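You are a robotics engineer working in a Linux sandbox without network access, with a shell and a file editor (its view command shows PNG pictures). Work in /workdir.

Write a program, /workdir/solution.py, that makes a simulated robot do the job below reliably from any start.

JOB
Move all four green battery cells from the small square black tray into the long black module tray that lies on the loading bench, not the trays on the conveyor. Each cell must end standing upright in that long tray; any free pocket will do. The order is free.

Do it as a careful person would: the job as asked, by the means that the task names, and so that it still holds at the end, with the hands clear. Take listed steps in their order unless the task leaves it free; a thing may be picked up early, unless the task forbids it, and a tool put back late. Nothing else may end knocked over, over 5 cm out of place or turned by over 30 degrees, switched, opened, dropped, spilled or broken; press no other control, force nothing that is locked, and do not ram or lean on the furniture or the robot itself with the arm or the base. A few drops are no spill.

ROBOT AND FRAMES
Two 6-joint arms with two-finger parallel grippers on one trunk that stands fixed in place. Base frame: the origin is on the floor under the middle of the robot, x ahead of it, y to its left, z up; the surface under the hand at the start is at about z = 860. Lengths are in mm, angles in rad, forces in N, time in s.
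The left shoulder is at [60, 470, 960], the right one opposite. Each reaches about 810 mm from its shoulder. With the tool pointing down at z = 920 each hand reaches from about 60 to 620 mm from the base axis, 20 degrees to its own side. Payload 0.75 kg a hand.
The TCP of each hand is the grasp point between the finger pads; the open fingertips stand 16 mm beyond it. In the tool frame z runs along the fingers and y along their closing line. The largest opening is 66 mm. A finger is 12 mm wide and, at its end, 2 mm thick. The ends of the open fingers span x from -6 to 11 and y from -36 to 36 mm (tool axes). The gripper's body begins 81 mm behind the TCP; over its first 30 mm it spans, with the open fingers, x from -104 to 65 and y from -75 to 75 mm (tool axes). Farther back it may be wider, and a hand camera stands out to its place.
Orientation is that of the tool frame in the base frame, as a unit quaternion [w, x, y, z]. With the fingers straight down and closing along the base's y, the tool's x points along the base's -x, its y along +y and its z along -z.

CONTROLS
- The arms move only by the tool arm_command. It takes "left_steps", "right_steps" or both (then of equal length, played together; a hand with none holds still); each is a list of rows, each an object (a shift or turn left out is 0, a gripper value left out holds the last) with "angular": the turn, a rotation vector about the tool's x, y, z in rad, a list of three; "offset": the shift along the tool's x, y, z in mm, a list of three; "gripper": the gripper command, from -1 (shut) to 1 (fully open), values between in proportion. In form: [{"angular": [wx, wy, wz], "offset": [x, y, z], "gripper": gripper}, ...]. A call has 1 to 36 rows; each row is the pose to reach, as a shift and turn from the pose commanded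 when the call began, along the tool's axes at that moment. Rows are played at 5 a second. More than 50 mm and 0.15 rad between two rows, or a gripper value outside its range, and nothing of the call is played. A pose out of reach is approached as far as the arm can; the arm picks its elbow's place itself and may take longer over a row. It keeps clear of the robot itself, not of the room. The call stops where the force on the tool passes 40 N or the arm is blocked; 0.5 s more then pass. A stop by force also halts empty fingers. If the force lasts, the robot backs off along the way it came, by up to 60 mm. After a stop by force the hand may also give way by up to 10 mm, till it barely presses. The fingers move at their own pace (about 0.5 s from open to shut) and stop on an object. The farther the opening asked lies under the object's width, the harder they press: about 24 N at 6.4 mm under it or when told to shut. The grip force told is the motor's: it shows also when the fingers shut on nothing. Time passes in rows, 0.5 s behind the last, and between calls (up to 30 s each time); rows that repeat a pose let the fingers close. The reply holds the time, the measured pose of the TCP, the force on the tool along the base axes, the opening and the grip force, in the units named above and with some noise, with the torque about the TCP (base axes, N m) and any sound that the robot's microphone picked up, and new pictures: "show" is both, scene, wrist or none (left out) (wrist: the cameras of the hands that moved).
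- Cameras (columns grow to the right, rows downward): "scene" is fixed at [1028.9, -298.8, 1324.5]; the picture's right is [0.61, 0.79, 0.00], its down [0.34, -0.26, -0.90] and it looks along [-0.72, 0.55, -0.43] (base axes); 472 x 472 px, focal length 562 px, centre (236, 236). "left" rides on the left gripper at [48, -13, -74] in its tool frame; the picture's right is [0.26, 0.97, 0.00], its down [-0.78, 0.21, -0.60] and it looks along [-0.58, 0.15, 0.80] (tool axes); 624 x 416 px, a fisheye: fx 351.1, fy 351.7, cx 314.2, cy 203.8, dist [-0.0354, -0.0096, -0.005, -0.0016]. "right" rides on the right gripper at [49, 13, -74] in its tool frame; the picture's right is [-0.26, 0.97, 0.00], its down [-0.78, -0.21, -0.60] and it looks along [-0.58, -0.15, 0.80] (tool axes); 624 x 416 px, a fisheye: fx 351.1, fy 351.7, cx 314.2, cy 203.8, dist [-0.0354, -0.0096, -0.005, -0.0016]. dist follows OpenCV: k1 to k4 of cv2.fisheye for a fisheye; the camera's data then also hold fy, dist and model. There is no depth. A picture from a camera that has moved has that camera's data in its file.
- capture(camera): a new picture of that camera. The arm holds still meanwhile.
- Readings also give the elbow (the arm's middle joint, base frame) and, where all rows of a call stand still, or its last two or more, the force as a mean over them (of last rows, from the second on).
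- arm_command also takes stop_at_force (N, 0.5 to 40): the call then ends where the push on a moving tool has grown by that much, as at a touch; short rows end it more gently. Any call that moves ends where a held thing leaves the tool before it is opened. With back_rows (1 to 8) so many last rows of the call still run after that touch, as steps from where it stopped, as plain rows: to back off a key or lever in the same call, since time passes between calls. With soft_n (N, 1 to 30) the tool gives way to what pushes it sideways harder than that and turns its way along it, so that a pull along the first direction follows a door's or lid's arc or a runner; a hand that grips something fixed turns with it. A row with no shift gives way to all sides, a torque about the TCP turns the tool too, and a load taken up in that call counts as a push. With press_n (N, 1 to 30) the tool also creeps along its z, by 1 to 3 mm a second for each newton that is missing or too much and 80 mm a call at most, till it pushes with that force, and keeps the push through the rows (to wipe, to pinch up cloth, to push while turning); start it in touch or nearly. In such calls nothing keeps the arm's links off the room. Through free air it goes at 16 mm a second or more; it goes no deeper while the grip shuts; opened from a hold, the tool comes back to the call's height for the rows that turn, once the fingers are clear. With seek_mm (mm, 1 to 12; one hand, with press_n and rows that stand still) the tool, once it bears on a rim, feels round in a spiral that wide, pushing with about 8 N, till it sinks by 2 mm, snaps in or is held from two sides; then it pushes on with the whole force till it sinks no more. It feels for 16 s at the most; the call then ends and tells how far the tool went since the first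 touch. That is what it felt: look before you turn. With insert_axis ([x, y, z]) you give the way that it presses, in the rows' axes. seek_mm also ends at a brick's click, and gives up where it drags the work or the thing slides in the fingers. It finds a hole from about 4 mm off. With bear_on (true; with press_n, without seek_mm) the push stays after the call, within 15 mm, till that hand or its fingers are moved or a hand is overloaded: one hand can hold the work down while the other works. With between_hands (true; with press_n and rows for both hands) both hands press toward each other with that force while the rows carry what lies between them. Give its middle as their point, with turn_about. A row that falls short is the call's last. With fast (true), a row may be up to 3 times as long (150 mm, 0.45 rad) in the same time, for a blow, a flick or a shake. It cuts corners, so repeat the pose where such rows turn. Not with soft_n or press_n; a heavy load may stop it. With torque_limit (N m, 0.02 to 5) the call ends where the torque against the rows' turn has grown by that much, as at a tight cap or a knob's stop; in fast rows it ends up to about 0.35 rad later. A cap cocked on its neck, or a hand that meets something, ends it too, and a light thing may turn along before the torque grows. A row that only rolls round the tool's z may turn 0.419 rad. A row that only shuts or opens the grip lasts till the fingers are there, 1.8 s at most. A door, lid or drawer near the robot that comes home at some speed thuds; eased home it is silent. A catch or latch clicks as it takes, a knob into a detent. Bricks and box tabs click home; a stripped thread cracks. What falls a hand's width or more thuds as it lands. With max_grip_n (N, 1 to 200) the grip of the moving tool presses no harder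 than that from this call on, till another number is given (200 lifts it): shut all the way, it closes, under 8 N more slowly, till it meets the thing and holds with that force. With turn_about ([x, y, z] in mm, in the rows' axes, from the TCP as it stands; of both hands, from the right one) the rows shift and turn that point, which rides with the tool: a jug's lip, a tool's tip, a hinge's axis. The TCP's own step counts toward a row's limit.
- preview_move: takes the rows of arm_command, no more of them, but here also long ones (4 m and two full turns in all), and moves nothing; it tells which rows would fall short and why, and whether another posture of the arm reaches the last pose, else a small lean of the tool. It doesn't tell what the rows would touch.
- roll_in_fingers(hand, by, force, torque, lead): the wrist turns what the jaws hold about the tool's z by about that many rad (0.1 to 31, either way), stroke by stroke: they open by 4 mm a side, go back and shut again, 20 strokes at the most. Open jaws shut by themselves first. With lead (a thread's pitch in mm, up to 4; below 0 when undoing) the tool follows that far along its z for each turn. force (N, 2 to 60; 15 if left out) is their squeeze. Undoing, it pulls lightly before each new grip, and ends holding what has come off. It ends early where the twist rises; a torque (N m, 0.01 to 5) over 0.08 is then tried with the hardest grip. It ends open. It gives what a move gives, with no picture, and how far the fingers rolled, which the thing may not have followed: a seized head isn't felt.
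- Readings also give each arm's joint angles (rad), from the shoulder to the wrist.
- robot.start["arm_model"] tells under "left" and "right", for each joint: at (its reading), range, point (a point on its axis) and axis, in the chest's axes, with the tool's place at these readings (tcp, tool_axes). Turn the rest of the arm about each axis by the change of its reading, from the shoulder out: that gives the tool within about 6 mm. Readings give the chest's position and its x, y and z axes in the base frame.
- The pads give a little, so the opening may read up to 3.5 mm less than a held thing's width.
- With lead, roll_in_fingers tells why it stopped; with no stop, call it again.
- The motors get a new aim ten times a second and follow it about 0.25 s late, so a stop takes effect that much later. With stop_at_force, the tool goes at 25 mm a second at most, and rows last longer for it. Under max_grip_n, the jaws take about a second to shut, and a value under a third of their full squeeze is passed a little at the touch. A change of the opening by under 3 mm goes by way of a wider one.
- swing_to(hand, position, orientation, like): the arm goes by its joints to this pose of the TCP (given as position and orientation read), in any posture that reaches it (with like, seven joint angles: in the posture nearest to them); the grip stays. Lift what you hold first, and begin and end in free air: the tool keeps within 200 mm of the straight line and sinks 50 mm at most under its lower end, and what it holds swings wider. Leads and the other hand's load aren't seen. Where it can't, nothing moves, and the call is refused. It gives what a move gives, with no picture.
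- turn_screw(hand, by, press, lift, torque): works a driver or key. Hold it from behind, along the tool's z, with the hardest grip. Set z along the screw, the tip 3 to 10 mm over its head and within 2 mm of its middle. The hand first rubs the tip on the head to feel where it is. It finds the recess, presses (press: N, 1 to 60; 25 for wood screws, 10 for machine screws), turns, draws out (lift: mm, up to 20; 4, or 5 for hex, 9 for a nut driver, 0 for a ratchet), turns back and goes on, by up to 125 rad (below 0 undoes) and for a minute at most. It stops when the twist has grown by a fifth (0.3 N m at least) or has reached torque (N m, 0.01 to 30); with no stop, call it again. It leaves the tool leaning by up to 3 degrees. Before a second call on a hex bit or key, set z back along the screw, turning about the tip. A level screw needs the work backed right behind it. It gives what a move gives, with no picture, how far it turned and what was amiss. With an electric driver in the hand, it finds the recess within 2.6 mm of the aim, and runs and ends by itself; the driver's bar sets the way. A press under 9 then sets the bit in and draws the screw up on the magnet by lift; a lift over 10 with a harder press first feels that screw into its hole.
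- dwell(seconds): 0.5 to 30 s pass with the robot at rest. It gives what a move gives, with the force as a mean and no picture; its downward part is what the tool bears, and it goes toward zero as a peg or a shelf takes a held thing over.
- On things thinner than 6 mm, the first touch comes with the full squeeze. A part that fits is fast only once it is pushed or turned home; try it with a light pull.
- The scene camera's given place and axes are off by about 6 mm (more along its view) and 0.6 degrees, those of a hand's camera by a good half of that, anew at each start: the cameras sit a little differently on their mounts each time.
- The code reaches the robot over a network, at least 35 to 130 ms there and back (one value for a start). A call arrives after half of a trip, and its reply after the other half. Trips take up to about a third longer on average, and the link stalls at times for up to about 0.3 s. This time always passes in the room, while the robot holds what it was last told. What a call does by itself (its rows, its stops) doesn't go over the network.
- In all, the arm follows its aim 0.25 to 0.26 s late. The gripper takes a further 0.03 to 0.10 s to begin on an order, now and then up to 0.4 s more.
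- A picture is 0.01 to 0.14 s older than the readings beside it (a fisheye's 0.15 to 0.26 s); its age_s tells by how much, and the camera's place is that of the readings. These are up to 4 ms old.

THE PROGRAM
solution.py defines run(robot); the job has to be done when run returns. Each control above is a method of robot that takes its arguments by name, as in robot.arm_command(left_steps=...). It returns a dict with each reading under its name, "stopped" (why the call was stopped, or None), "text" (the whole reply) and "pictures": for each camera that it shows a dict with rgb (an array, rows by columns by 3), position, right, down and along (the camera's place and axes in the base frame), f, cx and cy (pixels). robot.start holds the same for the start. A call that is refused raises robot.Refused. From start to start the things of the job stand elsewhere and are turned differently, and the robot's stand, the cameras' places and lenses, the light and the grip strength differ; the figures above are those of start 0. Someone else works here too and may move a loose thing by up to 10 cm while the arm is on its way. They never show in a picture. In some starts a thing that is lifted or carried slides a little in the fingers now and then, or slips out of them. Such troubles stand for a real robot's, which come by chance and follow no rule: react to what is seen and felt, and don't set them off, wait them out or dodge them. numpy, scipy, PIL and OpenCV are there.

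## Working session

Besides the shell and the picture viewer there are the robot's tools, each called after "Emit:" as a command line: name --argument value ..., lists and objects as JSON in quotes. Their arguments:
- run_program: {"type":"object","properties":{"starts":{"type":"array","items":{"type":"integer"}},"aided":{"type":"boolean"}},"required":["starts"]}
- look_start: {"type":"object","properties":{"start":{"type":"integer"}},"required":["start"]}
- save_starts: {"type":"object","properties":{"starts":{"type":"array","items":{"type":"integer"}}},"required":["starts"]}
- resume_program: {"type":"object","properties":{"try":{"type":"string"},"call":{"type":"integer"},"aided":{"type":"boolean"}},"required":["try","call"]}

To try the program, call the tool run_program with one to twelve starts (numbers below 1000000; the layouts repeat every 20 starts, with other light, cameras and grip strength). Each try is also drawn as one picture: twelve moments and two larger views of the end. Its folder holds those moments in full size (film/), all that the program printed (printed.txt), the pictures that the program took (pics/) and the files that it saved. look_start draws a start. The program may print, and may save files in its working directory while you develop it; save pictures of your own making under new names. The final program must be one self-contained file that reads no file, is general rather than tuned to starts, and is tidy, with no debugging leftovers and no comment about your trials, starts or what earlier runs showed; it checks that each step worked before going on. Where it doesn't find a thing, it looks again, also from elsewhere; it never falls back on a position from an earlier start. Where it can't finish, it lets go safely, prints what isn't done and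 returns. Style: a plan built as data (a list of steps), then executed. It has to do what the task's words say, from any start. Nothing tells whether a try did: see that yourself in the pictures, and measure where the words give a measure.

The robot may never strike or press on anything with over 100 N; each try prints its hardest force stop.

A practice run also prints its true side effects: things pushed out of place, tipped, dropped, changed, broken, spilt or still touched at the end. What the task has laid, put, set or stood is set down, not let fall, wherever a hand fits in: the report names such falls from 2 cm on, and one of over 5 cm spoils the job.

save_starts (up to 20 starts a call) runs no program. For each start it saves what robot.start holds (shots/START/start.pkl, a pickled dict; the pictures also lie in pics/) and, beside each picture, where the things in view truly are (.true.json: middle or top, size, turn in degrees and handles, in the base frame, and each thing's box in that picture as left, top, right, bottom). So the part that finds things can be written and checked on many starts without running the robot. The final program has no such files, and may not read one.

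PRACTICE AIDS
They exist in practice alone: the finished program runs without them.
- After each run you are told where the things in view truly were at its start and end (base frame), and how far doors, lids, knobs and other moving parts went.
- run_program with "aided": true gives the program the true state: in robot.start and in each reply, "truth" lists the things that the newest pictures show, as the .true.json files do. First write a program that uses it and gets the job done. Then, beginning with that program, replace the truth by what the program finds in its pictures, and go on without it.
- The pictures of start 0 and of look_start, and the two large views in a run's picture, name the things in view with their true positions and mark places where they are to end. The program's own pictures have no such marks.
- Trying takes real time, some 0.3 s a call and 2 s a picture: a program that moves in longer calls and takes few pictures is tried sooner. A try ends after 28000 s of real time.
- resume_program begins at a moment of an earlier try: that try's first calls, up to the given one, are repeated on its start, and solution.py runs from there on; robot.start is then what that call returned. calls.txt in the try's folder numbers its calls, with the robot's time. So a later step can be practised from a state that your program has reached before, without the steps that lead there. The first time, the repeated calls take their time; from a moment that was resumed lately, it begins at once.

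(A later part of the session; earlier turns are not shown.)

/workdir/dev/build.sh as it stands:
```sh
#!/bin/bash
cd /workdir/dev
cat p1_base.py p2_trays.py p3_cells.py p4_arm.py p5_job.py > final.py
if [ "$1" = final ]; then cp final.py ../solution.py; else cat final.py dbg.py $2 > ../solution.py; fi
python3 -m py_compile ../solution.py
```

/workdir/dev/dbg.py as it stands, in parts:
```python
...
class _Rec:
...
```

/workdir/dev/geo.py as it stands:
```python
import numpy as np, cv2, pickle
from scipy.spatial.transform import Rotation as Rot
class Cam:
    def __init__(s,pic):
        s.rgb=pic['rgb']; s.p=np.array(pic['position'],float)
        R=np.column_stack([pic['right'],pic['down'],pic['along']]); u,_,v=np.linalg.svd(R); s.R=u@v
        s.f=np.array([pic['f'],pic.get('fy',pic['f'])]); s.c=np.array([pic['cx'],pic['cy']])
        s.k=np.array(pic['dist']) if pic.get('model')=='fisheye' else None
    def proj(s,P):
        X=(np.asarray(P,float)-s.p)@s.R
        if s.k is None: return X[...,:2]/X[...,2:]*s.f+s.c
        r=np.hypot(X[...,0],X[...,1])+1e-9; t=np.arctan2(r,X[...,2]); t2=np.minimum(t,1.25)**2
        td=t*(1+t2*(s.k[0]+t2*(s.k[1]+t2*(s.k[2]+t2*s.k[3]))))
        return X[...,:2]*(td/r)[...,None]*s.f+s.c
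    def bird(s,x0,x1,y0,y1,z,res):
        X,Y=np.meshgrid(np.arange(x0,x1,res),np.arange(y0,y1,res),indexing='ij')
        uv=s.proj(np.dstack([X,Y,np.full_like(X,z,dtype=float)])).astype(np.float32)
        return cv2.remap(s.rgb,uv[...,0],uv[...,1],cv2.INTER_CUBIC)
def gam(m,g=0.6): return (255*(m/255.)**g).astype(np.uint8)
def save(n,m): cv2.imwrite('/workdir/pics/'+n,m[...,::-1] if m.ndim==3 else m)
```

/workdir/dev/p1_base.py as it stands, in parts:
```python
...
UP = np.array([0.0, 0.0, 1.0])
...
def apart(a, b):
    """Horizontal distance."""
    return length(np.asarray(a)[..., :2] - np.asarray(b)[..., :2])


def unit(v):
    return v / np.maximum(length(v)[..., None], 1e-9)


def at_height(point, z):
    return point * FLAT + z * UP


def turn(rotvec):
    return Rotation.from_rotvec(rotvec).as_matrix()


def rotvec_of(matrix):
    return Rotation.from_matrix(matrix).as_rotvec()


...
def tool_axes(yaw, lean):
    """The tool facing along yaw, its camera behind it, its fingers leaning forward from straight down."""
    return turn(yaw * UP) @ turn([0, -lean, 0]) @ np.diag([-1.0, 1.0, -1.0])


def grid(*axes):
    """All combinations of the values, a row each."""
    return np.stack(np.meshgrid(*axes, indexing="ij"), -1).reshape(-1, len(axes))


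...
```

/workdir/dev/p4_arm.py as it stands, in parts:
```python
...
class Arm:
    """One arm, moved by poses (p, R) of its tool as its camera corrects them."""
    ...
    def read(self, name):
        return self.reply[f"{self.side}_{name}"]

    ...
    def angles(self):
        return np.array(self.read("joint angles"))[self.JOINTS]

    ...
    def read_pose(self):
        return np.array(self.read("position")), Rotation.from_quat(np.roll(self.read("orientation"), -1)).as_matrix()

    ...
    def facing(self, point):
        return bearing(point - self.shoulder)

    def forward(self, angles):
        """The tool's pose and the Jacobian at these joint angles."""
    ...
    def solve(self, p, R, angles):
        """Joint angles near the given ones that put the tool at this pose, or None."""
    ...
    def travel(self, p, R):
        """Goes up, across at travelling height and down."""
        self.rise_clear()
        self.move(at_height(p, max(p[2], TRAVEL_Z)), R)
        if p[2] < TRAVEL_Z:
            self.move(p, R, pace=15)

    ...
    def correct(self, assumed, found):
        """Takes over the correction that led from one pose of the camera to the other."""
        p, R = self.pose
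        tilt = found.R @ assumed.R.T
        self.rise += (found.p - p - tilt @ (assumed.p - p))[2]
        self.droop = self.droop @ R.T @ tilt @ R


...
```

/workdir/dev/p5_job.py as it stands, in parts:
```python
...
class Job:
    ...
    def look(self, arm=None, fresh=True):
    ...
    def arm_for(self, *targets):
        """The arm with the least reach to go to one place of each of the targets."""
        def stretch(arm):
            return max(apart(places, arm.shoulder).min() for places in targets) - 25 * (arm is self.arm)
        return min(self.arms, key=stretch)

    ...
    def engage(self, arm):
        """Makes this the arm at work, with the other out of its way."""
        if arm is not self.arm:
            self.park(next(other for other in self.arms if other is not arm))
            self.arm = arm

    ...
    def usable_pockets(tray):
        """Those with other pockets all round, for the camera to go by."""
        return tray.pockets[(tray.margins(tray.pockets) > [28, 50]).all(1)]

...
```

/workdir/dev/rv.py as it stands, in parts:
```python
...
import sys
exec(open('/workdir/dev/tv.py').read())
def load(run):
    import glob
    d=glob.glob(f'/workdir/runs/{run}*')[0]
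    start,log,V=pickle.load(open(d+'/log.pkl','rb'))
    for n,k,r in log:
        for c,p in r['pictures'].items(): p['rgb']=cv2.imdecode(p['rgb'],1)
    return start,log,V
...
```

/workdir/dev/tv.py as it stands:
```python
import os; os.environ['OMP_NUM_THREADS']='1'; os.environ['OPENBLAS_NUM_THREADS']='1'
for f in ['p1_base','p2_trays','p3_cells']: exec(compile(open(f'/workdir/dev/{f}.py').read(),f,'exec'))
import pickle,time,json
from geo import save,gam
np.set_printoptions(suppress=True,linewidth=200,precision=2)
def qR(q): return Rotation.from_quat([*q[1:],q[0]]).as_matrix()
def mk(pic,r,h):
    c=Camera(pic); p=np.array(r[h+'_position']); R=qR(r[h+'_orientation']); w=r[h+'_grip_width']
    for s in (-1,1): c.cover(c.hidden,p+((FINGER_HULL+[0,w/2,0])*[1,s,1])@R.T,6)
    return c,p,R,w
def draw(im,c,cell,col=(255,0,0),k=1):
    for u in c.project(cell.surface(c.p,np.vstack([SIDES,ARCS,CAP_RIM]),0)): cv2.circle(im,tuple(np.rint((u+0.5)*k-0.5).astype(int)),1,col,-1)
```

```bash
cd /workdir/dev; cat > ja.py <<'E'
# joint analysis: commanded against read joint angles
import sys
exec(open('/workdir/dev/rv.py').read().split("if __name__")[0])
exec(open('/workdir/dev/p4_arm.py').read())
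def series(run,side):
    start,log,V=load(run)
    class Rb: pass
    rb=Rb(); rb.start=start
    a=Arm(rb,side)
    cp,cR=a.read_pose; qc=a.angles
    cp,cR,_=a.forward(qc)
    out=[]
    for i,(n,k,r) in enumerate(log,1):
        if side+'_steps' not in k: continue
        row=k[side+'_steps'][-1]
        cp=cp+cR@np.array(row.get('offset',[0,0,0])); cR=cR@turn(row.get('angular',[0,0,0]))
        a.reply=r; q=a.angles
        qc=a.solve(cp,cR,q)
        p,R,J=a.forward(q)
        tau=J.T@np.r_[np.array(a.read('wrist_force'))/1000,a.read('moment')]
        out.append((i,len(k[side+'_steps']),q,qc,tau,a.read_pose[0],p,r['time_s']))
    return out
if __name__=='__main__':
    np.set_printoptions(precision=1,formatter={'float':lambda v:'%6.1f'%v})
    o=series(sys.argv[1],sys.argv[2])
    for (i,n,q,qc,tau,pr,p,t),prev in zip(o[1:],o):
        print('%3d %2d'%(i,n),'dq',(q-prev[2])*1000,'lead',(qc-q)*1000,'tau',tau*10,'fk',pr-p)
E
python3 ja.py 004 left
```

```text
  4  1 dq [   2.0    0.0   -2.0    0.0    0.0   -2.0] lead [   3.2   13.6  -11.9    5.0    1.5   -4.4] tau [   0.5    9.3   47.5   -2.0   31.3    0.3] fk [   0.2    0.0    0.2]
  5  1 dq [   2.0  -26.0   23.0   -9.0  -47.0   -7.0] lead [   6.0  -27.4    8.6    0.4   -2.6    0.5] tau [  -4.3   -6.1  -51.8    0.8  -32.7    0.4] fk [   0.4   -0.1    0.4]
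  6  1 dq [   2.0   -2.0    1.0    0.0   -2.0    0.0] lead [   4.0  -25.4    7.6    0.4   -0.6    0.5] tau [  -5.1   -3.5  -45.2   -0.1  -29.0    0.0] fk [   0.6    0.2    0.0]
  7  4 dq [  19.0 -302.0  328.0   -7.0  -35.0    0.0] lead [   1.9  -17.7    5.3    5.6   -1.3    0.9] tau [  -6.8   -0.7  -45.1   -2.7  -26.1    0.3] fk [  -0.2   -0.1    0.1]
  8  1 dq [   0.0   -5.0    6.0    0.0   -4.0    0.0] lead [   1.9  -12.7   -0.7    5.6    2.7    0.9] tau [  -2.4   -1.8  -46.1   -0.9  -26.1   -0.5] fk [  -0.3    0.2   -0.1]
  9  4 dq [   0.0    0.0    1.0    0.0    0.0    0.0] lead [   1.9  -12.7   -1.7    5.6    2.7    0.9] tau [  -3.5    1.7  -37.7   -1.2  -23.1    0.4] fk [  -0.4    0.2    0.0]
 10 12 dq [-951.0 -175.0  367.0   28.0 -167.0  -26.0] lead [  -2.3   11.2    3.2  -11.4   -5.1    2.3] tau [   0.9  -13.6  -16.7    1.9    4.0    0.4] fk [   0.3    0.1    0.2]
 11  1 dq [  -4.0    0.0    2.0    0.0   -4.0   -4.0] lead [   1.8   11.1    1.2  -11.4   -1.1    6.2] tau [   3.4   -9.0  -12.0    3.0    3.6   -0.0] fk [   0.1   -0.3    0.2]
 12 12 dq [ 770.0  546.0 -653.0  -38.0  102.0   35.0] lead [   3.4   14.7   -6.7    0.8    1.7   -2.4] tau [  -4.3   12.4   53.1   -3.7   29.8    0.5] fk [   0.2    0.1    0.0]
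 13  1 dq [   2.0    4.0   -5.0    0.0    5.0    0.0] lead [   1.4   10.7   -1.6    0.8   -3.4   -2.4] tau [  -3.0   13.2   53.8   -2.1   29.9    0.2] fk [   0.3   -0.2    0.0]
 14  3 dq [  -9.0  166.0 -171.0   14.0   -5.0   -3.0] lead [  -5.5    8.2   -4.9   11.0    0.8   -4.6] tau [   3.8   18.3   57.6   -1.3   34.2   -0.4] fk [   0.4   -0.4    0.5]
 15  3 dq [  -4.0   14.0   83.0    7.0 -102.0  -11.0] lead [  -1.2    7.5   11.2    8.0   -6.7   -0.9] tau [   1.5  -31.3  -28.0    0.6   -3.8   -0.2] fk [  -0.3   -0.4    0.8]
 16  1 dq [   0.0    0.0    0.0    0.0    0.0    0.0] lead [  -1.2    7.5   11.2    8.0   -6.7   -0.9] tau [   1.0  -25.7  -19.2    0.2    0.4    0.2] fk [  -0.4   -0.3    0.4]
 17  6 dq [   4.0   42.0   88.0    1.0 -125.0   -5.0] lead [   3.7    2.1   16.6    2.4   -7.6   -1.5] tau [  -4.6  -31.4  -25.6   -0.6   -1.8   -0.1] fk [  -0.2   -0.1    0.6]
 18  1 dq [   0.0    0.0    1.0    0.0    0.0    0.0] lead [   3.7    2.1   15.6    2.4   -7.6   -1.5] tau [  -4.7  -25.3  -23.1   -0.9   -2.9    0.4] fk [  -0.1   -0.4    0.4]
 19  2 dq [  -2.0    0.0   35.0    0.0  -40.0   -2.0] lead [  -3.3    9.6    9.3    6.3   -5.0   -3.5] tau [   6.4  -27.7  -24.2    3.3   -2.9   -0.7] fk [  -0.4   -0.6   -0.0]
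 20  1 dq [   0.0    1.0    0.0    0.0   -2.0    0.0] lead [  -3.3    8.6    9.3    6.3   -3.0   -3.5] tau [  -0.9  -29.6  -26.5    0.6   -3.7   -0.4] fk [  -0.7   -0.1   -0.0]
 21  4 dq [   0.0    0.0    2.0    0.0   -2.0    0.0] lead [  -3.3    8.6    7.3    6.3   -1.0   -3.5] tau [   0.4  -33.8  -25.5    1.3   -0.6    0.3] fk [  -0.3    0.0    0.4]
 22  7 dq [  -3.0  -14.0  -47.0    0.0   79.0    9.0] lead [  -0.6  -31.7   -4.7    0.4    1.1    0.7] tau [  -0.5   42.3   25.8    0.1   -3.3    0.0] fk [   0.2    0.1   -0.1]
 23  5 dq [   0.0  -45.0 -169.0   -1.0  214.0   19.0] lead [  -0.7  -30.1   -3.5   -1.4   -2.0   -4.1] tau [  -4.5   39.5   23.9   -2.0   -3.8    0.0] fk [   0.6    0.2    0.3]
 24  1 dq [   0.0    0.0   -4.0    0.0    2.0    0.0] lead [  -0.7  -30.1    0.5   -1.4   -4.0   -4.1] tau [  -7.3   34.7   18.6   -3.5   -6.3   -0.0] fk [   0.0    0.4    0.3]
 25  5 dq [-143.0  192.0 -298.0   15.0   93.0  -12.0] lead [  -3.0   -1.7    9.9    0.4   -6.3    2.4] tau [   6.6   29.4   68.6    1.0   45.9   -0.6] fk [   0.2    0.1    0.2]
 26  1 dq [   0.0    3.0   -4.0    0.0    1.0    0.0] lead [  -3.0   -4.7   13.9    0.4   -7.3    2.4] tau [   3.7   26.6   65.5   -0.6   44.0   -0.3] fk [   0.2    0.2    0.2]
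 27  4 dq [  -9.0    4.0  124.0  -10.0 -118.0   -9.0] lead [   1.5   -3.8   25.7   -2.8  -20.3    2.3] tau [   1.3  -22.3  -27.0    3.3  -10.1    0.6] fk [   0.1   -0.2    0.7]
 28  1 dq [   0.0    0.0    0.0    0.0   -2.0    0.0] lead [   1.5   -3.8   25.7   -2.8  -18.3    2.3] tau [   3.8  -21.4  -26.2    4.0   -9.3    0.5] fk [  -0.2    0.1    0.2]
 29  4 dq [  10.0    9.0   47.0    0.0  -61.0   12.0] lead [   3.7    1.9   25.8   -3.5  -20.6    2.6] tau [   1.5  -27.1  -23.2    1.3   -4.1   -0.3] fk [   0.2   -0.1    0.6]
 30  1 dq [   0.0    1.0    2.0    0.0   -2.0    0.0] lead [   3.7    0.9   23.8   -3.5  -18.6    2.6] tau [  -2.1  -23.1  -11.3   -0.2    3.6   -0.2] fk [  -0.1    0.0    0.6]
 31  4 dq [  -7.0    7.0   24.0    0.0  -30.0  -19.0] lead [   2.0    5.9   13.1   -6.3   -6.4    5.6] tau [   1.5  -20.8  -12.8    0.9    1.8    0.3] fk [  -0.1    0.2    0.2]
 32  1 dq [   0.0    0.0    0.0   -7.0    0.0    0.0] lead [   2.0    5.9   13.1    0.7   -6.4    5.6] tau [  -2.4  -18.2   -8.9    0.6    3.7   -0.2] fk [  -0.2   -0.1   -0.3]
 33  1 dq [   9.0    4.0   -6.0    7.0   13.0   18.0] lead [   2.6    3.1    2.8    3.9   -6.3    5.5] tau [   3.0   22.9   63.1   -2.5   39.6   -0.8] fk [   0.1   -0.2    0.4]
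 34  1 dq [   0.0    0.0   -4.0    0.0    1.0    1.0] lead [   2.6    3.0    6.8    3.9   -7.3    4.5] tau [   4.8   19.1   60.7   -1.7   39.2   -0.5] fk [  -0.3   -0.1   -0.4]
 35  2 dq [  -9.0    2.0    4.0    2.0  -10.0  -12.0] lead [  -0.7  -20.7   22.0    1.5  -16.8    0.4] tau [  -1.0  -14.7  -34.8   -0.4  -19.9   -0.2] fk [   0.1   -0.1    0.9]
 36  1 dq [   0.0    0.0    0.0    0.0    0.0    0.0] lead [  -0.7  -20.7   22.0    1.5  -16.8    0.4] tau [   0.9  -11.3  -30.9    0.1  -18.2   -0.3] fk [   0.1    0.0    0.8]
 37  1 dq [   7.0    0.0   10.0   -6.0   -9.0   14.0] lead [   1.8  -28.4   18.8    0.8  -13.4   -1.5] tau [  -6.8  -12.1  -51.2   -0.2  -34.8   -0.2] fk [   0.3   -0.1    1.1]
 38  1 dq [   0.0    0.0    0.0    0.0    0.0    0.0] lead [   1.8  -28.4   18.8    0.8  -13.4   -1.5] tau [  -2.7  -13.1  -47.8    1.5  -31.4   -0.1] fk [   0.2    0.0    0.9]
 39  6 dq [  -7.0   -7.0   30.0    9.0  -57.0  -23.0] lead [   0.1   21.3   13.8   -3.1    6.0    0.3] tau [  -2.7  -63.3  -58.5    0.1  -18.3   -0.2] fk [   0.1   -0.6    0.6]
 40  1 dq [   0.0    0.0    0.0    0.0    0.0   -1.0] lead [   0.1   21.3   13.8   -3.1    6.0    1.3] tau [  -2.1  -66.2  -58.4    2.0  -17.6    0.0] fk [   0.2   -0.3    0.5]
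 41  3 dq [  14.0 -102.0  164.0  -33.0 -159.0   15.0] lead [   5.9  -30.5    5.6   -3.9   -6.8    8.7] tau [  -9.2   -4.4  -59.7   -1.5  -41.4   -0.0] fk [  -0.5   -0.4    0.3]
 42  1 dq [   2.0   -1.0    1.0    0.0   -2.0    0.0] lead [   3.9  -29.5    4.6   -3.9   -4.8    8.7] tau [  -0.7    3.1  -53.9    2.2  -39.5    0.5] fk [  -0.4    0.3    0.0]
 43  3 dq [  -9.0   66.0 -155.0   17.0  178.0   11.0] lead [  -3.1   12.1  -10.7    2.7    5.6   -2.4] tau [   5.1   21.3   64.1    0.8   40.7    0.2] fk [  -0.0   -0.1   -0.0]
 44  1 dq [   0.0    3.0   -3.0    0.0    2.0    0.0] lead [  -3.1    9.1   -7.8    2.7    3.7   -2.4] tau [  -2.2   22.0   62.1   -2.2   38.2   -0.1] fk [   0.0   -0.2    0.4]
 45 10 dq [   0.0   16.0   22.0    0.0  -42.0  -19.0] lead [  -3.1   21.3   14.1    4.3  -11.5   -5.6] tau [   6.6  -54.1   -7.1    1.7   22.9    0.1] fk [  -0.1    0.1    0.4]
 46  1 dq [   0.0    0.0    0.0    0.0   -2.0   -2.0] lead [  -3.1   21.3   14.1    4.3   -9.5   -3.6] tau [   5.8  -63.8  -25.8    2.1   12.0   -0.0] fk [  -0.1    0.1    0.2]
 47  4 dq [  -5.0   -2.0  -35.0    7.0   65.0    3.0] lead [   0.6  -17.0   -6.9   -0.3    2.8   11.8] tau [   0.2   35.6   40.9   -2.0   14.4   -0.3] fk [  -0.0    0.4   -0.4]
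 48  1 dq [   0.0    0.0   -1.0    0.0    1.0    0.0] lead [   0.6  -17.0   -5.9   -0.3    1.8   11.8] tau [   4.5   38.2   43.7   -0.8   15.5   -0.5] fk [   0.4    0.2    0.4]
 49  3 dq [ -14.0   77.0 -135.0   25.0  128.0   -3.0] lead [   0.7    5.6   -3.0    6.2   -1.4   -2.9] tau [   3.6   24.3   65.9   -2.7   44.2    0.2] fk [  -0.3   -0.4   -0.1]
 50  1 dq [   0.0    2.0   -3.0    0.0    3.0    0.0] lead [   0.7    3.6   -0.1    6.2   -4.4   -2.9] tau [   7.0   28.5   68.4   -1.6   44.0    0.3] fk [  -0.1   -0.3    0.8]
 51  7 dq [   0.0   -4.0  -60.0    3.0   67.0   12.0] lead [   0.6  -32.8   -5.7    1.5    4.3    0.1] tau [   6.7   39.5   26.9   -0.1    1.3   -0.5] fk [  -0.3   -0.2   -0.3]
 52  7 dq [   0.0   -3.0  -75.0    4.0   83.0    5.0] lead [   0.4  -27.6  -10.1   -2.0    2.6    2.9] tau [  -0.7   39.1   30.1   -3.3    4.9   -0.0] fk [   0.2    0.1   -0.1]
 53  7 dq [  -2.0    2.0 -106.0    0.0   93.0   11.0] lead [   2.5    3.6   -1.0    1.5   -1.6    0.8] tau [   2.8   34.3   71.0   -2.8   50.5   -0.2] fk [   0.0   -0.1   -0.1]
 54  7 dq [   0.0   24.0 -129.0    1.0  103.0   12.0] lead [   2.4    3.3    2.2    5.0   -3.1   -0.9] tau [   6.8   37.2   71.8   -1.8   55.2   -0.2] fk [  -0.2   -0.5   -0.2]
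 55  7 dq [   0.0   56.0 -187.0    6.0  131.0   14.0] lead [   2.3   -1.0   10.0    3.2   -7.3   -1.2] tau [   9.1   37.8   66.8   -0.2   59.1   -0.0] fk [  -0.4   -0.5    0.0]
```

```bash
cd /workdir/dev; python3 - <<'E'
import re
s=open('p4_arm.py').read()
s=s.replace("        self.droop = self.droop @ R.T @ tilt @ R\n","        self.droop = turn(rotvec_of(self.droop @ R.T @ tilt @ R))\n")
open('p4_arm.py','w').write(s)
E
cat > x_fric.py <<'E'

def run(robot):
    rec=_Rec(robot); rec.views=[]
    job=Job(rec)
    for a in job.arms: job.look(a,fresh=False)
    long=job.trays['long']
    arm=job.arm_for([long.middle]); job.engage(arm)
    pk=job.usable_pockets(long); pk=pk[np.argsort(apart(pk,arm.shoulder))[8]]
    R=tool_axes(arm.facing(pk),0.1)
    arm.travel(at_height(pk,960),R)
    job.look()
    qc=arm.angles.copy(); out=[]
    def go(j,d,rows,pic):
        nonlocal qc
        bp,bR,_=arm.forward(qc); rs=[]
        for k in range(1,rows+1):
            q=qc.copy(); q[j]+=d*k/rows
            p,R,_=arm.forward(q); rs.append({"offset":((p-bp)@bR).tolist(),"angular":rotvec_of(bR.T@R).tolist()})
        qc=q
        arm.reply=rec.arm_command(**{arm.side+'_steps':rs+rs[-1:]},**({'show':'wrist'} if pic else {}))
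        v=None
        if pic:
            v=job.look(fresh=False); t=v.trays.get('long')
            v=(v.cam.p,v.cam.R,t.yaw,t.pockets) if t else None
        out.append((j,d,qc.copy(),arm.angles,arm.read_pose,arm.read('wrist_force'),arm.read('moment'),v))
    for j,st in ((0,.002),(3,.003),(4,.003),(2,.003),(1,.006)):
        for d,n in ((1,5),(-1,9),(1,9),(-1,5)):
            for i in range(n): go(j,d*st,1,j!=1 and n==9)
        for d in (5,-5,5,-5): go(j,d*st,1,False)
        for d in (5,-5,5,-5): go(j,d*st,5,False)
    _pk.dump((arm.side,out),open('fric.pkl','wb'))
E
./build.sh dbg x_fric.py
```

```text
(no output)
```

Emit:
run_program --starts '[0,1]'

```text
start 0: the program ran to its end; ended at 235 s after 184 calls; force stops 0; side effects: none; picture: runs/005_start0/film.png
truly, at the start (base frame, mm): green battery cell middle [400.0, 171.0, 898.0], turned 180.0 degrees; module tray top [548.0, 110.0, 866.0], turned 180.0 degrees; green battery cell middle [276.0, 171.0, 898.0], turned 180.0 degrees; green battery cell middle [389.0, 48.0, 898.0], turned -180.0 degrees; green battery cell middle [266.0, 48.0, 898.0], turned 180.0 degrees; spare tray middle [343.0, 110.0, 870.0], turned 180.0 degrees; module tray middle [548.0, 110.0, 870.0], turned 180.0 degrees; kitchen scale tare button middle [709.0, 205.0, 879.0], slid to -0.0 (shut 0.0, open 2.0)
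truly, at the end (base frame, mm): green battery cell middle [400.0, 171.0, 898.0], turned 180.0 degrees; module tray top [548.0, 110.0, 866.0], turned 180.0 degrees; green battery cell middle [276.0, 171.0, 898.0], turned 180.0 degrees; green battery cell middle [389.0, 48.0, 898.0], turned -180.0 degrees; green battery cell middle [266.0, 48.0, 898.0], turned 180.0 degrees; module tray middle [548.0, 110.0, 870.0], turned 180.0 degrees; kitchen scale tare button middle [709.0, 205.0, 879.0], slid to -0.0 (shut 0.0, open 2.0); spare tray middle [343.0, 110.0, 870.0], turned 180.0 degrees; kitchen scale middle [795.0, 260.0, 869.0], turned -90.0 degrees; scan button middle [782.0, 40.0, 890.0], slid to -0.0 (shut 0.0, open 4.0); code reader middle [788.0, 40.0, 876.0], turned 180.0 degrees; reject tray middle [843.0, 550.0, 873.0], turned 180.0 degrees; sponge middle [400.0, -870.0, 976.0]; marker pen middle [730.0, -100.0, 869.0], turned -96.0 degrees
truly, parts that move: kitchen scale tare button slides from 0 (shut) to 2 (open) mm: -0 at the start, -0 to -0 on the way, -0 at the end; charger start button slides from 0 (shut) to 4 (open) mm: -0 at the start, -0 to -0 on the way, -0 at the end; scan button slides from 0 (shut) to 4 (open) mm: -0 at the start, -0 to -0 on the way, -0 at the end

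start 1: the program ran to its end; ended at 222 s after 184 calls; force stops 0; side effects: none; picture: runs/005_start1/film.png
truly, at the start (base frame, mm): green battery cell middle [367.0, -17.0, 898.0], turned 180.0 degrees; module tray top [529.0, -19.0, 866.0], turned 180.0 degrees; green battery cell middle [243.0, -17.0, 898.0], turned 180.0 degrees; green battery cell middle [356.0, -140.0, 898.0], turned -180.0 degrees; green battery cell middle [233.0, -140.0, 898.0], turned 180.0 degrees; spare tray middle [310.0, -78.0, 870.0], turned 180.0 degrees; module tray middle [529.0, -19.0, 870.0], turned 180.0 degrees; kitchen scale tare button middle [709.0, 105.0, 879.0], slid to -0.0 (shut 0.0, open 2.0); charger start button middle [655.0, -366.0, 904.0], slid to -0.0 (shut 0.0, open 4.0)
truly, at the end (base frame, mm): green battery cell middle [367.0, -17.0, 898.0], turned 180.0 degrees; module tray top [529.0, -19.0, 866.0], turned 180.0 degrees; green battery cell middle [243.0, -17.0, 898.0], turned 180.0 degrees; green battery cell middle [356.0, -140.0, 898.0], turned -180.0 degrees; green battery cell middle [233.0, -140.0, 898.0], turned 180.0 degrees; marker pen middle [730.0, -200.0, 869.0], turned -96.0 degrees; module tray middle [529.0, -19.0, 870.0], turned 180.0 degrees; charger mode switch middle [712.0, -379.0, 912.0], turned to 0.0 degrees (shut -60.0, open 60.0); spare tray middle [310.0, -78.0, 870.0], turned 180.0 degrees; scan button middle [782.0, -60.0, 890.0], slid to -0.0 (shut 0.0, open 4.0); code reader middle [787.0, -60.0, 876.0], turned 180.0 degrees; insulating tape middle [830.0, -200.0, 869.0], turned 180.0 degrees; charger lid middle [767.0, -475.0, 1004.0], turned to 100.0 degrees (shut 0.0, open 100.0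); kitchen scale tare button middle [709.0, 105.0, 879.0], slid to -0.0 (shut 0.0, open 2.0)
truly, parts that move: kitchen scale tare button slides from 0 (shut) to 2 (open) mm: -0 at the start, -0 to -0 on the way, -0 at the end; charger start button slides from 0 (shut) to 4 (open) mm: -0 at the start, -0 to -0 on the way, -0 at the end; charger mode switch turns from -60 (shut) to 60 (open) degrees: 0 at the start, 0 to 0 on the way, 0 at the end; scan button slides from 0 (shut) to 4 (open) mm: -0 at the start, -0 to -0 on the way, -0 at the end; charger lid turns from 0 (shut) to 100 (open) degrees: 100 at the start, 100 to 100 on the way, 100 at the end
```

```bash
cd /workdir/dev; cat > t7.py <<'E'
exec(open('/workdir/dev/tv.py').read())
import matplotlib; matplotlib.use('Agg'); import matplotlib.pyplot as plt
fig,ax=plt.subplots(4,5,figsize=(20,14))
for s in (0,1):
    side,out=pickle.load(open(f'/workdir/runs/005_start{s}/fric.pkl','rb'))
    for k,j in enumerate((0,3,4,2,1)):
        o=[x for x in out if x[0]==j]
        qc=np.array([x[2][j] for x in o])*1000; q=np.array([x[3][j] for x in o])*1000
        a=ax[2*s,k]; a.plot(qc-qc[0],'.-'); a.plot(q-qc[0],'.-'); a.set_title(f's{s} joint {j}'); a.grid()
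        P=np.array([x[4][0] for x in o]); d=unit(P[np.argmax(q)]-P[np.argmin(q)])
        a=ax[2*s+1,k]; idx=[i for i,x in enumerate(o) if x[7] is not None]
        a.plot((P-P[0])@d,'.-')
        if idx:
            # true tcp relative to the tray
            T=[]
            ref=o[idx[0]][7]; off=(o[idx[0]][4][0]-ref[0]); off=off@ref[1]
            for i in idx:
                cp,cR,yaw,pk=o[i][7]; tcp=cp+cR@off
                T.append((tcp-pk.mean(0))@turn(yaw*UP)@turn(ref[2]*UP).T if abs(yaw-ref[2])<1 else (tcp-pk.mean(0))@turn((yaw+np.pi)*UP)@turn(ref[2]*UP).T)
            T=np.array(T); a.plot(idx,(T-T[0])@d+(P[idx[0]]-P[0])@d,'.-')
        a.grid()
plt.tight_layout(); plt.savefig('/workdir/pics/fr.png',dpi=70)
E
python3 t7.py
```

```text
Traceback (most recent call last):
  File "/workdir/dev/t7.py", line 2, in <module>
    import matplotlib; matplotlib.use('Agg'); import matplotlib.pyplot as plt
    ^^^^^^^^^^^^^^^^^
ModuleNotFoundError: No module named 'matplotlib'
```

View /workdir/pics/fr.png

```text
The path /workdir/pics/fr.png does not exist. Please provide a valid path.
```

```bash
cd /workdir/dev; cat > t7.py <<'E'
exec(open('/workdir/dev/tv.py').read())
np.set_printoptions(linewidth=400,formatter={'float':lambda v:'%5.1f'%v})
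for s in (0,1):
    side,out=pickle.load(open(f'/workdir/runs/005_start{s}/fric.pkl','rb'))
    for k,j in enumerate((0,3,4,2,1)):
        o=[x for x in out if x[0]==j]
        qc=np.array([x[2][j] for x in o])*1000; q=np.array([x[3][j] for x in o])*1000
        print('start',s,side,'joint',j)
        print(' cmd ',qc-qc[0]); print(' lead',qc-q); print(' dq  ',np.diff(q,prepend=q[0]))
        P=np.array([x[4][0] for x in o]); d=unit(P[np.argmax(q)]-P[np.argmin(q)])
        idx=[i for i,x in enumerate(o) if x[7] is not None]
        print(' read',(P-P[0])@d)
        if idx:
            T=[]
            ref=o[idx[0]][7]; off=(o[idx[0]][4][0]-ref[0]); off=off@ref[1]
            for i in idx:
                cp,cR,yaw,pk=o[i][7]; tcp=cp+cR@off
                dy=(yaw-ref[2]+np.pi/2)%np.pi-np.pi/2
                m=pk[apart(pk,ref[3][apart(ref[3],ref[0]+ref[1]@off).argmin()]).argmin()]
                T.append((tcp-m)@turn(dy*UP))
            T=np.array(T); print(' true',' '*(6*idx[0]-1),(T-T[0])@d+(P[idx[0]]-P[0])@d)
        Q=np.array([x[3] for x in o])*1000; print(' others range',np.ptp(Q,axis=0))
E
python3 t7.py
```

```text
start 0 left joint 0
 cmd  [  0.0   2.0   4.0   6.0   8.0   6.0   4.0   2.0   0.0  -2.0  -4.0  -6.0  -8.0 -10.0  -8.0  -6.0  -4.0  -2.0   0.0   2.0   4.0   6.0   8.0   6.0   4.0   2.0   0.0  -2.0   8.0  -2.0   8.0  -2.0   8.0  -2.0   8.0  -2.0]
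 lead [  2.0   4.0   4.0   3.0   3.0   1.0  -1.0  -3.0  -1.0  -3.0  -4.0  -2.0  -1.0   1.0   3.0   5.0   2.0   2.0   2.0   1.0   1.0   3.0   3.0   1.0  -1.0  -1.0  -1.0  -3.0   3.0  -2.0   5.0  -2.0   3.0  -2.0   3.0  -2.0]
 dq   [  0.0   0.0   2.0   3.0   2.0   0.0   0.0   0.0  -4.0   0.0  -1.0  -4.0  -3.0  -4.0   0.0   0.0   5.0   2.0   2.0   3.0   2.0   0.0   2.0   0.0   0.0  -2.0  -2.0   0.0   4.0  -5.0   3.0  -3.0   5.0  -5.0   5.0  -5.0]
 read [  0.0   0.2   1.3   2.1   2.2   2.2   2.1   1.8   0.7   0.6  -1.1  -2.1  -4.1  -5.2  -5.2  -5.2  -3.0  -2.1  -1.4  -0.4   1.1   1.1   1.4   1.4   1.3   0.8   0.1  -0.4   1.7  -0.5   0.9  -0.8   1.7  -0.9   1.5  -1.2]
 true                               [  2.2   2.1   2.0   0.4   0.3  -1.0  -2.1  -3.9  -5.1  -5.2  -5.2  -3.3  -2.3  -1.5  -0.4   0.8   0.9   1.1]
 others range [ 16.0   2.0  19.0   1.0  15.0   7.0]
start 0 left joint 3
 cmd  [  0.0   3.0   6.0   9.0  12.0   9.0   6.0   3.0   0.0  -3.0  -6.0  -9.0 -12.0 -15.0 -12.0  -9.0  -6.0  -3.0   0.0   3.0   6.0   9.0  12.0   9.0   6.0   3.0   0.0  -3.0  12.0  -3.0  12.0  -3.0  12.0  -3.0  12.0  -3.0]
 lead [  3.0   0.0   3.0   1.0   4.0   1.0  -2.0  -5.0   1.0  -2.0  -5.0  -1.0  -2.0  -5.0  -2.0   1.0   4.0   0.0   3.0   6.0   3.0   6.0   2.0  -1.0  -2.0  -5.0   1.0  -2.0   4.0  -2.0   4.0  -2.0   2.0  -4.0   6.0   1.0]
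 dq   [  0.0   6.0   0.0   5.0   0.0   0.0   0.0   0.0  -9.0   0.0   0.0  -7.0  -2.0   0.0   0.0   0.0   0.0   7.0   0.0   0.0   6.0   0.0   7.0   0.0  -2.0   0.0  -9.0   0.0   9.0  -9.0   9.0  -9.0  11.0  -9.0   5.0 -10.0]
 read [  0.0   0.8   0.8   1.6   1.7   1.6   1.1   0.3  -1.2  -1.1  -1.1  -2.1  -2.4  -2.5  -2.5  -2.6  -2.5  -1.3  -1.3  -1.3  -0.1  -0.0   1.2   1.1   0.7   0.8  -0.9  -0.9   0.8  -1.0   1.3  -0.7   1.8  -0.1   1.6  -0.6]
 true                               [  1.6   1.1   0.6  -1.3  -1.2  -1.1  -2.2  -2.2  -2.7  -2.6  -2.7  -2.7  -1.4  -1.5  -1.5  -0.3  -0.2   1.1]
 others range [  4.0   2.0  12.0  20.0  14.0   5.0]
start 0 left joint 4
 cmd  [  0.0   3.0   6.0   9.0  12.0   9.0   6.0   3.0   0.0  -3.0  -6.0  -9.0 -12.0 -15.0 -12.0  -9.0  -6.0  -3.0   0.0   3.0   6.0   9.0  12.0   9.0   6.0   3.0   0.0  -3.0  12.0  -3.0  12.0  -3.0  12.0  -3.0  12.0  -3.0]
 lead [ 11.0  14.0  17.0  10.0  13.0   8.0   5.0   2.0  -1.0   0.0  -2.0   1.0   3.0   0.0   5.0   8.0  11.0  14.0  15.0  18.0  17.0  12.0  15.0  10.0   7.0   2.0  10.0   7.0  18.0   0.0  13.0  -4.0  15.0   8.0  13.0   7.0]
 dq   [  0.0   0.0   0.0  10.0   0.0   2.0   0.0   0.0   0.0  -4.0  -1.0  -6.0  -5.0   0.0  -2.0   0.0   0.0   0.0   2.0   0.0   4.0   8.0   0.0   2.0   0.0   2.0 -11.0   0.0   4.0   3.0   2.0   2.0  -4.0  -8.0  10.0  -9.0]
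 read [  0.0   0.7   1.4   3.1   3.0   3.2   3.0   2.7   0.8   0.4  -0.9  -2.0  -3.0  -2.9  -2.8  -2.7  -2.0  -1.5  -0.9   1.5   1.8   3.5   3.5   3.5   3.3   3.0   0.9   1.1   1.5   1.5   1.6   1.0   0.8  -0.9   1.9   0.0]
 true                               [  3.2   2.8   2.4   0.9   0.2  -0.6  -2.1  -3.0  -2.9  -2.8  -2.8  -2.1  -1.6  -1.0   1.0   1.7   3.3   3.4]
 others range [  4.0   1.0  13.0   3.0  18.0   3.0]
start 0 left joint 2
 cmd  [  0.0   3.0   6.0   9.0  12.0   9.0   6.0   3.0   0.0  -3.0  -6.0  -9.0 -12.0 -15.0 -12.0  -9.0  -6.0  -3.0   0.0   3.0   6.0   9.0  12.0   9.0   6.0   3.0   0.0  -3.0  12.0  -3.0  12.0  -3.0  12.0  -3.0  12.0  -3.0]
 lead [-11.0  -8.0  -9.0 -11.0 -13.0 -16.0 -19.0 -19.0 -18.0 -21.0 -19.0 -20.0 -20.0 -23.0 -18.0 -15.0 -14.0 -14.0 -11.0  -8.0  -9.0 -11.0 -10.0 -13.0 -17.0 -19.0 -16.0 -16.0 -11.0 -14.0 -10.0 -21.0  -8.0 -19.0 -10.0 -16.0]
 dq   [  0.0   0.0   4.0   5.0   5.0   0.0   0.0  -3.0  -4.0   0.0  -5.0  -2.0  -3.0   0.0  -2.0   0.0   2.0   3.0   0.0   0.0   4.0   5.0   2.0   0.0   1.0  -1.0  -6.0  -3.0  10.0 -12.0  11.0  -4.0   2.0  -4.0   6.0  -9.0]
 read [  0.0   0.2   1.5   3.1   5.1   5.6   5.4   4.4   2.5   2.3   1.1  -0.0  -1.3  -1.7  -2.1  -2.2  -2.0  -0.7  -0.6  -0.0   1.5   3.0   3.3   4.1   4.4   4.3   1.8   0.4   3.9   0.2   3.8   2.9   3.1   2.2   3.9   0.4]
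 true                               [  5.6   5.4   4.6   2.7   2.5   1.1   0.2  -1.1  -1.6  -2.0  -2.2  -1.8  -0.5  -0.4   0.1   1.3   3.2   3.5]
 others range [  2.0   0.0  19.0   5.0  10.0   9.0]
start 0 left joint 1
 cmd  [  0.0   6.0  12.0  18.0  24.0  18.0  12.0   6.0   0.0  -6.0 -12.0 -18.0 -24.0 -30.0 -24.0 -18.0 -12.0  -6.0   0.0   6.0  12.0  18.0  24.0  18.0  12.0   6.0   0.0  -6.0  24.0  -6.0  24.0  -6.0  24.0  -6.0  24.0  -6.0]
 lead [ -1.0   5.0  11.0   4.0   9.0   3.0  -3.0  -9.0 -15.0 -21.0 -27.0 -30.0 -29.0 -30.0 -24.0 -16.0 -10.0  -4.0   2.0   5.0   7.0   8.0   2.0  -4.0 -10.0 -16.0 -22.0 -28.0   2.0 -28.0   2.0 -30.0   0.0 -30.0   0.0 -30.0]
 dq   [  0.0   0.0   0.0  13.0   1.0   0.0   0.0   0.0   0.0   0.0   0.0  -3.0  -7.0  -5.0   0.0  -2.0   0.0   0.0   0.0   3.0   4.0   5.0  12.0   0.0   0.0   0.0   0.0   0.0   0.0   0.0   0.0   2.0   0.0   0.0   0.0   0.0]
 read [  0.0   0.2   0.4   6.2   6.6   6.8   6.4   6.4   6.4   6.4   6.7   6.3   2.8   0.5   0.3  -0.1  -0.1  -0.1  -0.4   0.7   2.1   4.9  10.4   9.8   9.7   9.7   9.6   9.6  10.4  11.7  12.0  12.1  12.0   9.5   9.9   9.5]
 others range [  2.0  26.0  10.0   3.0  16.0   0.0]
start 1 right joint 0
 cmd  [  0.0   2.0   4.0   6.0   8.0   6.0   4.0   2.0   0.0  -2.0  -4.0  -6.0  -8.0 -10.0  -8.0  -6.0  -4.0  -2.0   0.0   2.0   4.0   6.0   8.0   6.0   4.0   2.0   0.0  -2.0   8.0  -2.0   8.0  -2.0   8.0  -2.0   8.0  -2.0]
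 lead [  2.0   6.0   8.0  10.0  10.0   8.0   6.0   4.0   5.0   5.0   7.0   6.0   8.0   6.0   8.0  10.0  10.0   9.0   9.0   9.0   9.0  11.0  10.0   8.0   6.0   4.0   5.0   7.0  13.0   3.0   8.0   5.0   8.0   3.0  10.0   5.0]
 dq   [  0.0  -2.0   0.0   0.0   2.0   0.0   0.0   0.0  -3.0  -2.0  -4.0  -1.0  -4.0   0.0   0.0   0.0   2.0   3.0   2.0   2.0   2.0   0.0   3.0   0.0   0.0   0.0  -3.0  -4.0   4.0   0.0   5.0  -7.0   7.0  -5.0   3.0  -5.0]
 read [  0.0  -0.0  -0.2  -0.2   0.8   0.8   0.6   0.6  -0.6  -2.1  -3.9  -4.5  -6.6  -7.2  -7.4  -7.2  -6.1  -4.9  -3.8  -3.0  -2.5  -1.5   0.3   0.3   0.3   0.3  -1.8  -3.6  -1.0  -1.5   0.6  -2.7   0.6  -2.3   0.2  -2.4]
 true                               [  0.8   0.9   0.8  -0.6  -1.7  -3.8  -4.2  -6.1  -7.1  -7.2  -7.3  -6.1  -5.1  -3.9  -3.0  -2.5  -1.7  -0.0]
 others range [ 16.0   7.0   9.0   7.0  13.0  14.0]
start 1 right joint 3
 cmd  [  0.0   3.0   6.0   9.0  12.0   9.0   6.0   3.0   0.0  -3.0  -6.0  -9.0 -12.0 -15.0 -12.0  -9.0  -6.0  -3.0   0.0   3.0   6.0   9.0  12.0   9.0   6.0   3.0   0.0  -3.0  12.0  -3.0  12.0  -3.0  12.0  -3.0  12.0  -3.0]
 lead [  3.0  -1.0   2.0   5.0  -0.0  -2.0  -5.0  -8.0  -2.0  -3.0  -6.0  -2.0  -5.0   0.0   3.0  -1.0   2.0   5.0   1.0   3.0   6.0   2.0   1.0  -2.0  -3.0  -6.0  -9.0  -5.0   1.0   0.0  -0.0  -2.0   5.0 -10.0  -2.0  -2.0]
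 dq   [  0.0   7.0   0.0   0.0   8.0  -1.0   0.0   0.0  -9.0  -2.0   0.0  -7.0   0.0  -8.0   0.0   7.0   0.0   0.0   7.0   1.0   0.0   7.0   4.0   0.0  -2.0   0.0   0.0  -7.0   9.0 -14.0  15.0 -13.0   8.0   0.0   7.0 -15.0]
 read [  0.0   1.1   0.9   0.9   2.6   2.3   2.2   1.1  -0.4  -0.8  -0.7  -2.2  -2.2  -4.2  -4.2  -2.6  -2.6  -2.5  -1.4  -0.6  -0.5   0.9   1.3   1.4   1.2   1.1   0.9  -0.3   1.0  -1.4   1.5  -1.3   0.7   0.4   2.1  -1.0]
 true                               [  2.3   2.1   1.2  -0.4  -0.9  -0.9  -2.1  -2.2  -3.9  -4.0  -2.6  -2.5  -2.5  -1.3  -0.8  -0.7   0.6   1.3]
 others range [  4.0   7.0   7.0  29.0  10.0   5.0]
start 1 right joint 4
 cmd  [  0.0   3.0   6.0   9.0  12.0   9.0   6.0   3.0   0.0  -3.0  -6.0  -9.0 -12.0 -15.0 -12.0  -9.0  -6.0  -3.0   0.0   3.0   6.0   9.0  12.0   9.0   6.0   3.0   0.0  -3.0  12.0  -3.0  12.0  -3.0  12.0  -3.0  12.0  -3.0]
 lead [  1.0   4.0   2.0   5.0   8.0   5.0  -3.0  -0.0  -3.0  -6.0  -2.0  -5.0  -8.0  -4.0   1.0   9.0   9.0  12.0  13.0  -5.0  -2.0   1.0   6.0   3.0  -0.0  -3.0  -4.0  -7.0   6.0 -11.0   6.0  -9.0   8.0  -7.0  -1.0  -6.0]
 dq   [  0.0   0.0   5.0   0.0   0.0   0.0   5.0  -6.0   0.0   0.0  -7.0   0.0   0.0  -7.0  -2.0  -5.0   3.0   0.0   2.0  21.0   0.0   0.0  -2.0   0.0   0.0   0.0  -2.0   0.0   2.0   2.0  -2.0   0.0  -2.0   0.0   9.0 -10.0]
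 read [  0.0  -0.1   1.2   1.2   1.5   1.5   2.0   0.5   0.5   0.5  -1.0  -0.9  -0.9  -2.2  -2.3  -2.0  -1.3  -1.2  -1.2   1.7   1.5   1.5   1.6   1.7   1.7   1.7   1.6   1.6   1.6   1.9   1.7   1.2   1.2   1.2   2.9   0.9]
 true                               [  1.5   2.1   0.7   0.5   0.5  -0.4  -0.7  -0.8  -2.0  -2.1  -2.1  -1.4  -1.2  -1.1   1.8   1.7   1.6   1.6]
 others range [  2.0   0.0  11.0   6.0  31.0   5.0]
start 1 right joint 2
 cmd  [  0.0   3.0   6.0   9.0  12.0   9.0   6.0   3.0   0.0  -3.0  -6.0  -9.0 -12.0 -15.0 -12.0  -9.0  -6.0  -3.0   0.0   3.0   6.0   9.0  12.0   9.0   6.0   3.0   0.0  -3.0  12.0  -3.0  12.0  -3.0  12.0  -3.0  12.0  -3.0]
 lead [ -1.0   1.0  -2.0   1.0   3.0  -0.0  -3.0  -5.0  -8.0  -5.0  -8.0 -10.0  -6.0  -7.0  -4.0  -3.0  -8.0  -7.0  -8.0  -5.0  -2.0   1.0   1.0  -2.0  -5.0  -8.0  -6.0  -2.0  11.0  -5.0  -6.0  -5.0   3.0   0.0   3.0  -9.0]
 dq   [  0.0   1.0   6.0   0.0   1.0   0.0   0.0  -1.0   0.0  -6.0   0.0  -1.0  -7.0  -2.0   0.0   2.0   8.0   2.0   4.0   0.0   0.0   0.0   3.0   0.0   0.0   0.0  -5.0  -7.0   2.0   1.0  16.0 -16.0   7.0 -12.0  12.0  -3.0]
 read [  0.0   0.0   1.1   1.6   2.9   3.0   3.0   2.6   2.4   0.6   0.4   0.1  -3.0  -3.3  -3.6  -3.3  -0.8   0.1   1.7   2.0   2.2   2.3   3.3   3.6   3.5   3.4   1.8  -0.3  -0.2   1.1   6.8   0.5   2.9  -1.3   3.0   1.4]
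 true                               [  3.0   3.0   2.6   2.5   0.6   0.4   0.1  -2.9  -3.1  -3.7  -3.4  -1.6  -0.1   1.4   1.6   2.2   2.3   3.1]
 others range [  0.0   2.0  26.0   6.0  14.0   2.0]
start 1 right joint 1
 cmd  [  0.0   6.0  12.0  18.0  24.0  18.0  12.0   6.0   0.0  -6.0 -12.0 -18.0 -24.0 -30.0 -24.0 -18.0 -12.0  -6.0   0.0   6.0  12.0  18.0  24.0  18.0  12.0   6.0   0.0  -6.0  24.0  -6.0  24.0  -6.0  24.0  -6.0  24.0  -6.0]
 lead [-10.0  -4.0  -1.0  -6.0  -1.0  -7.0 -13.0 -19.0 -25.0 -31.0 -37.0 -43.0 -44.0 -41.0 -35.0 -29.0 -23.0 -17.0 -11.0  -5.0  -6.0  -4.0   0.0  -6.0 -12.0 -18.0 -24.0 -30.0   0.0 -30.0   0.0 -30.0  -5.0 -35.0  -5.0 -35.0]
 dq   [  0.0   0.0   3.0  11.0   1.0   0.0   0.0   0.0   0.0   0.0   0.0   0.0  -5.0  -9.0   0.0   0.0   0.0   0.0   0.0   0.0   7.0   4.0   2.0   0.0   0.0   0.0   0.0   0.0   0.0   0.0   0.0   0.0   5.0   0.0   0.0   0.0]
 read [  0.0   0.0   2.2   6.1   7.1   7.4   7.3   7.1   5.1   5.1   4.9   5.1   2.8  -2.1  -2.2  -1.9  -2.1  -2.1  -2.0  -1.7   2.5   4.3   4.6   4.9   5.2   5.1   5.1   5.0   5.6   5.7   6.7   7.2   8.8   7.1   7.5   6.6]
 others range [  2.0  19.0  12.0   7.0   8.0   2.0]
```

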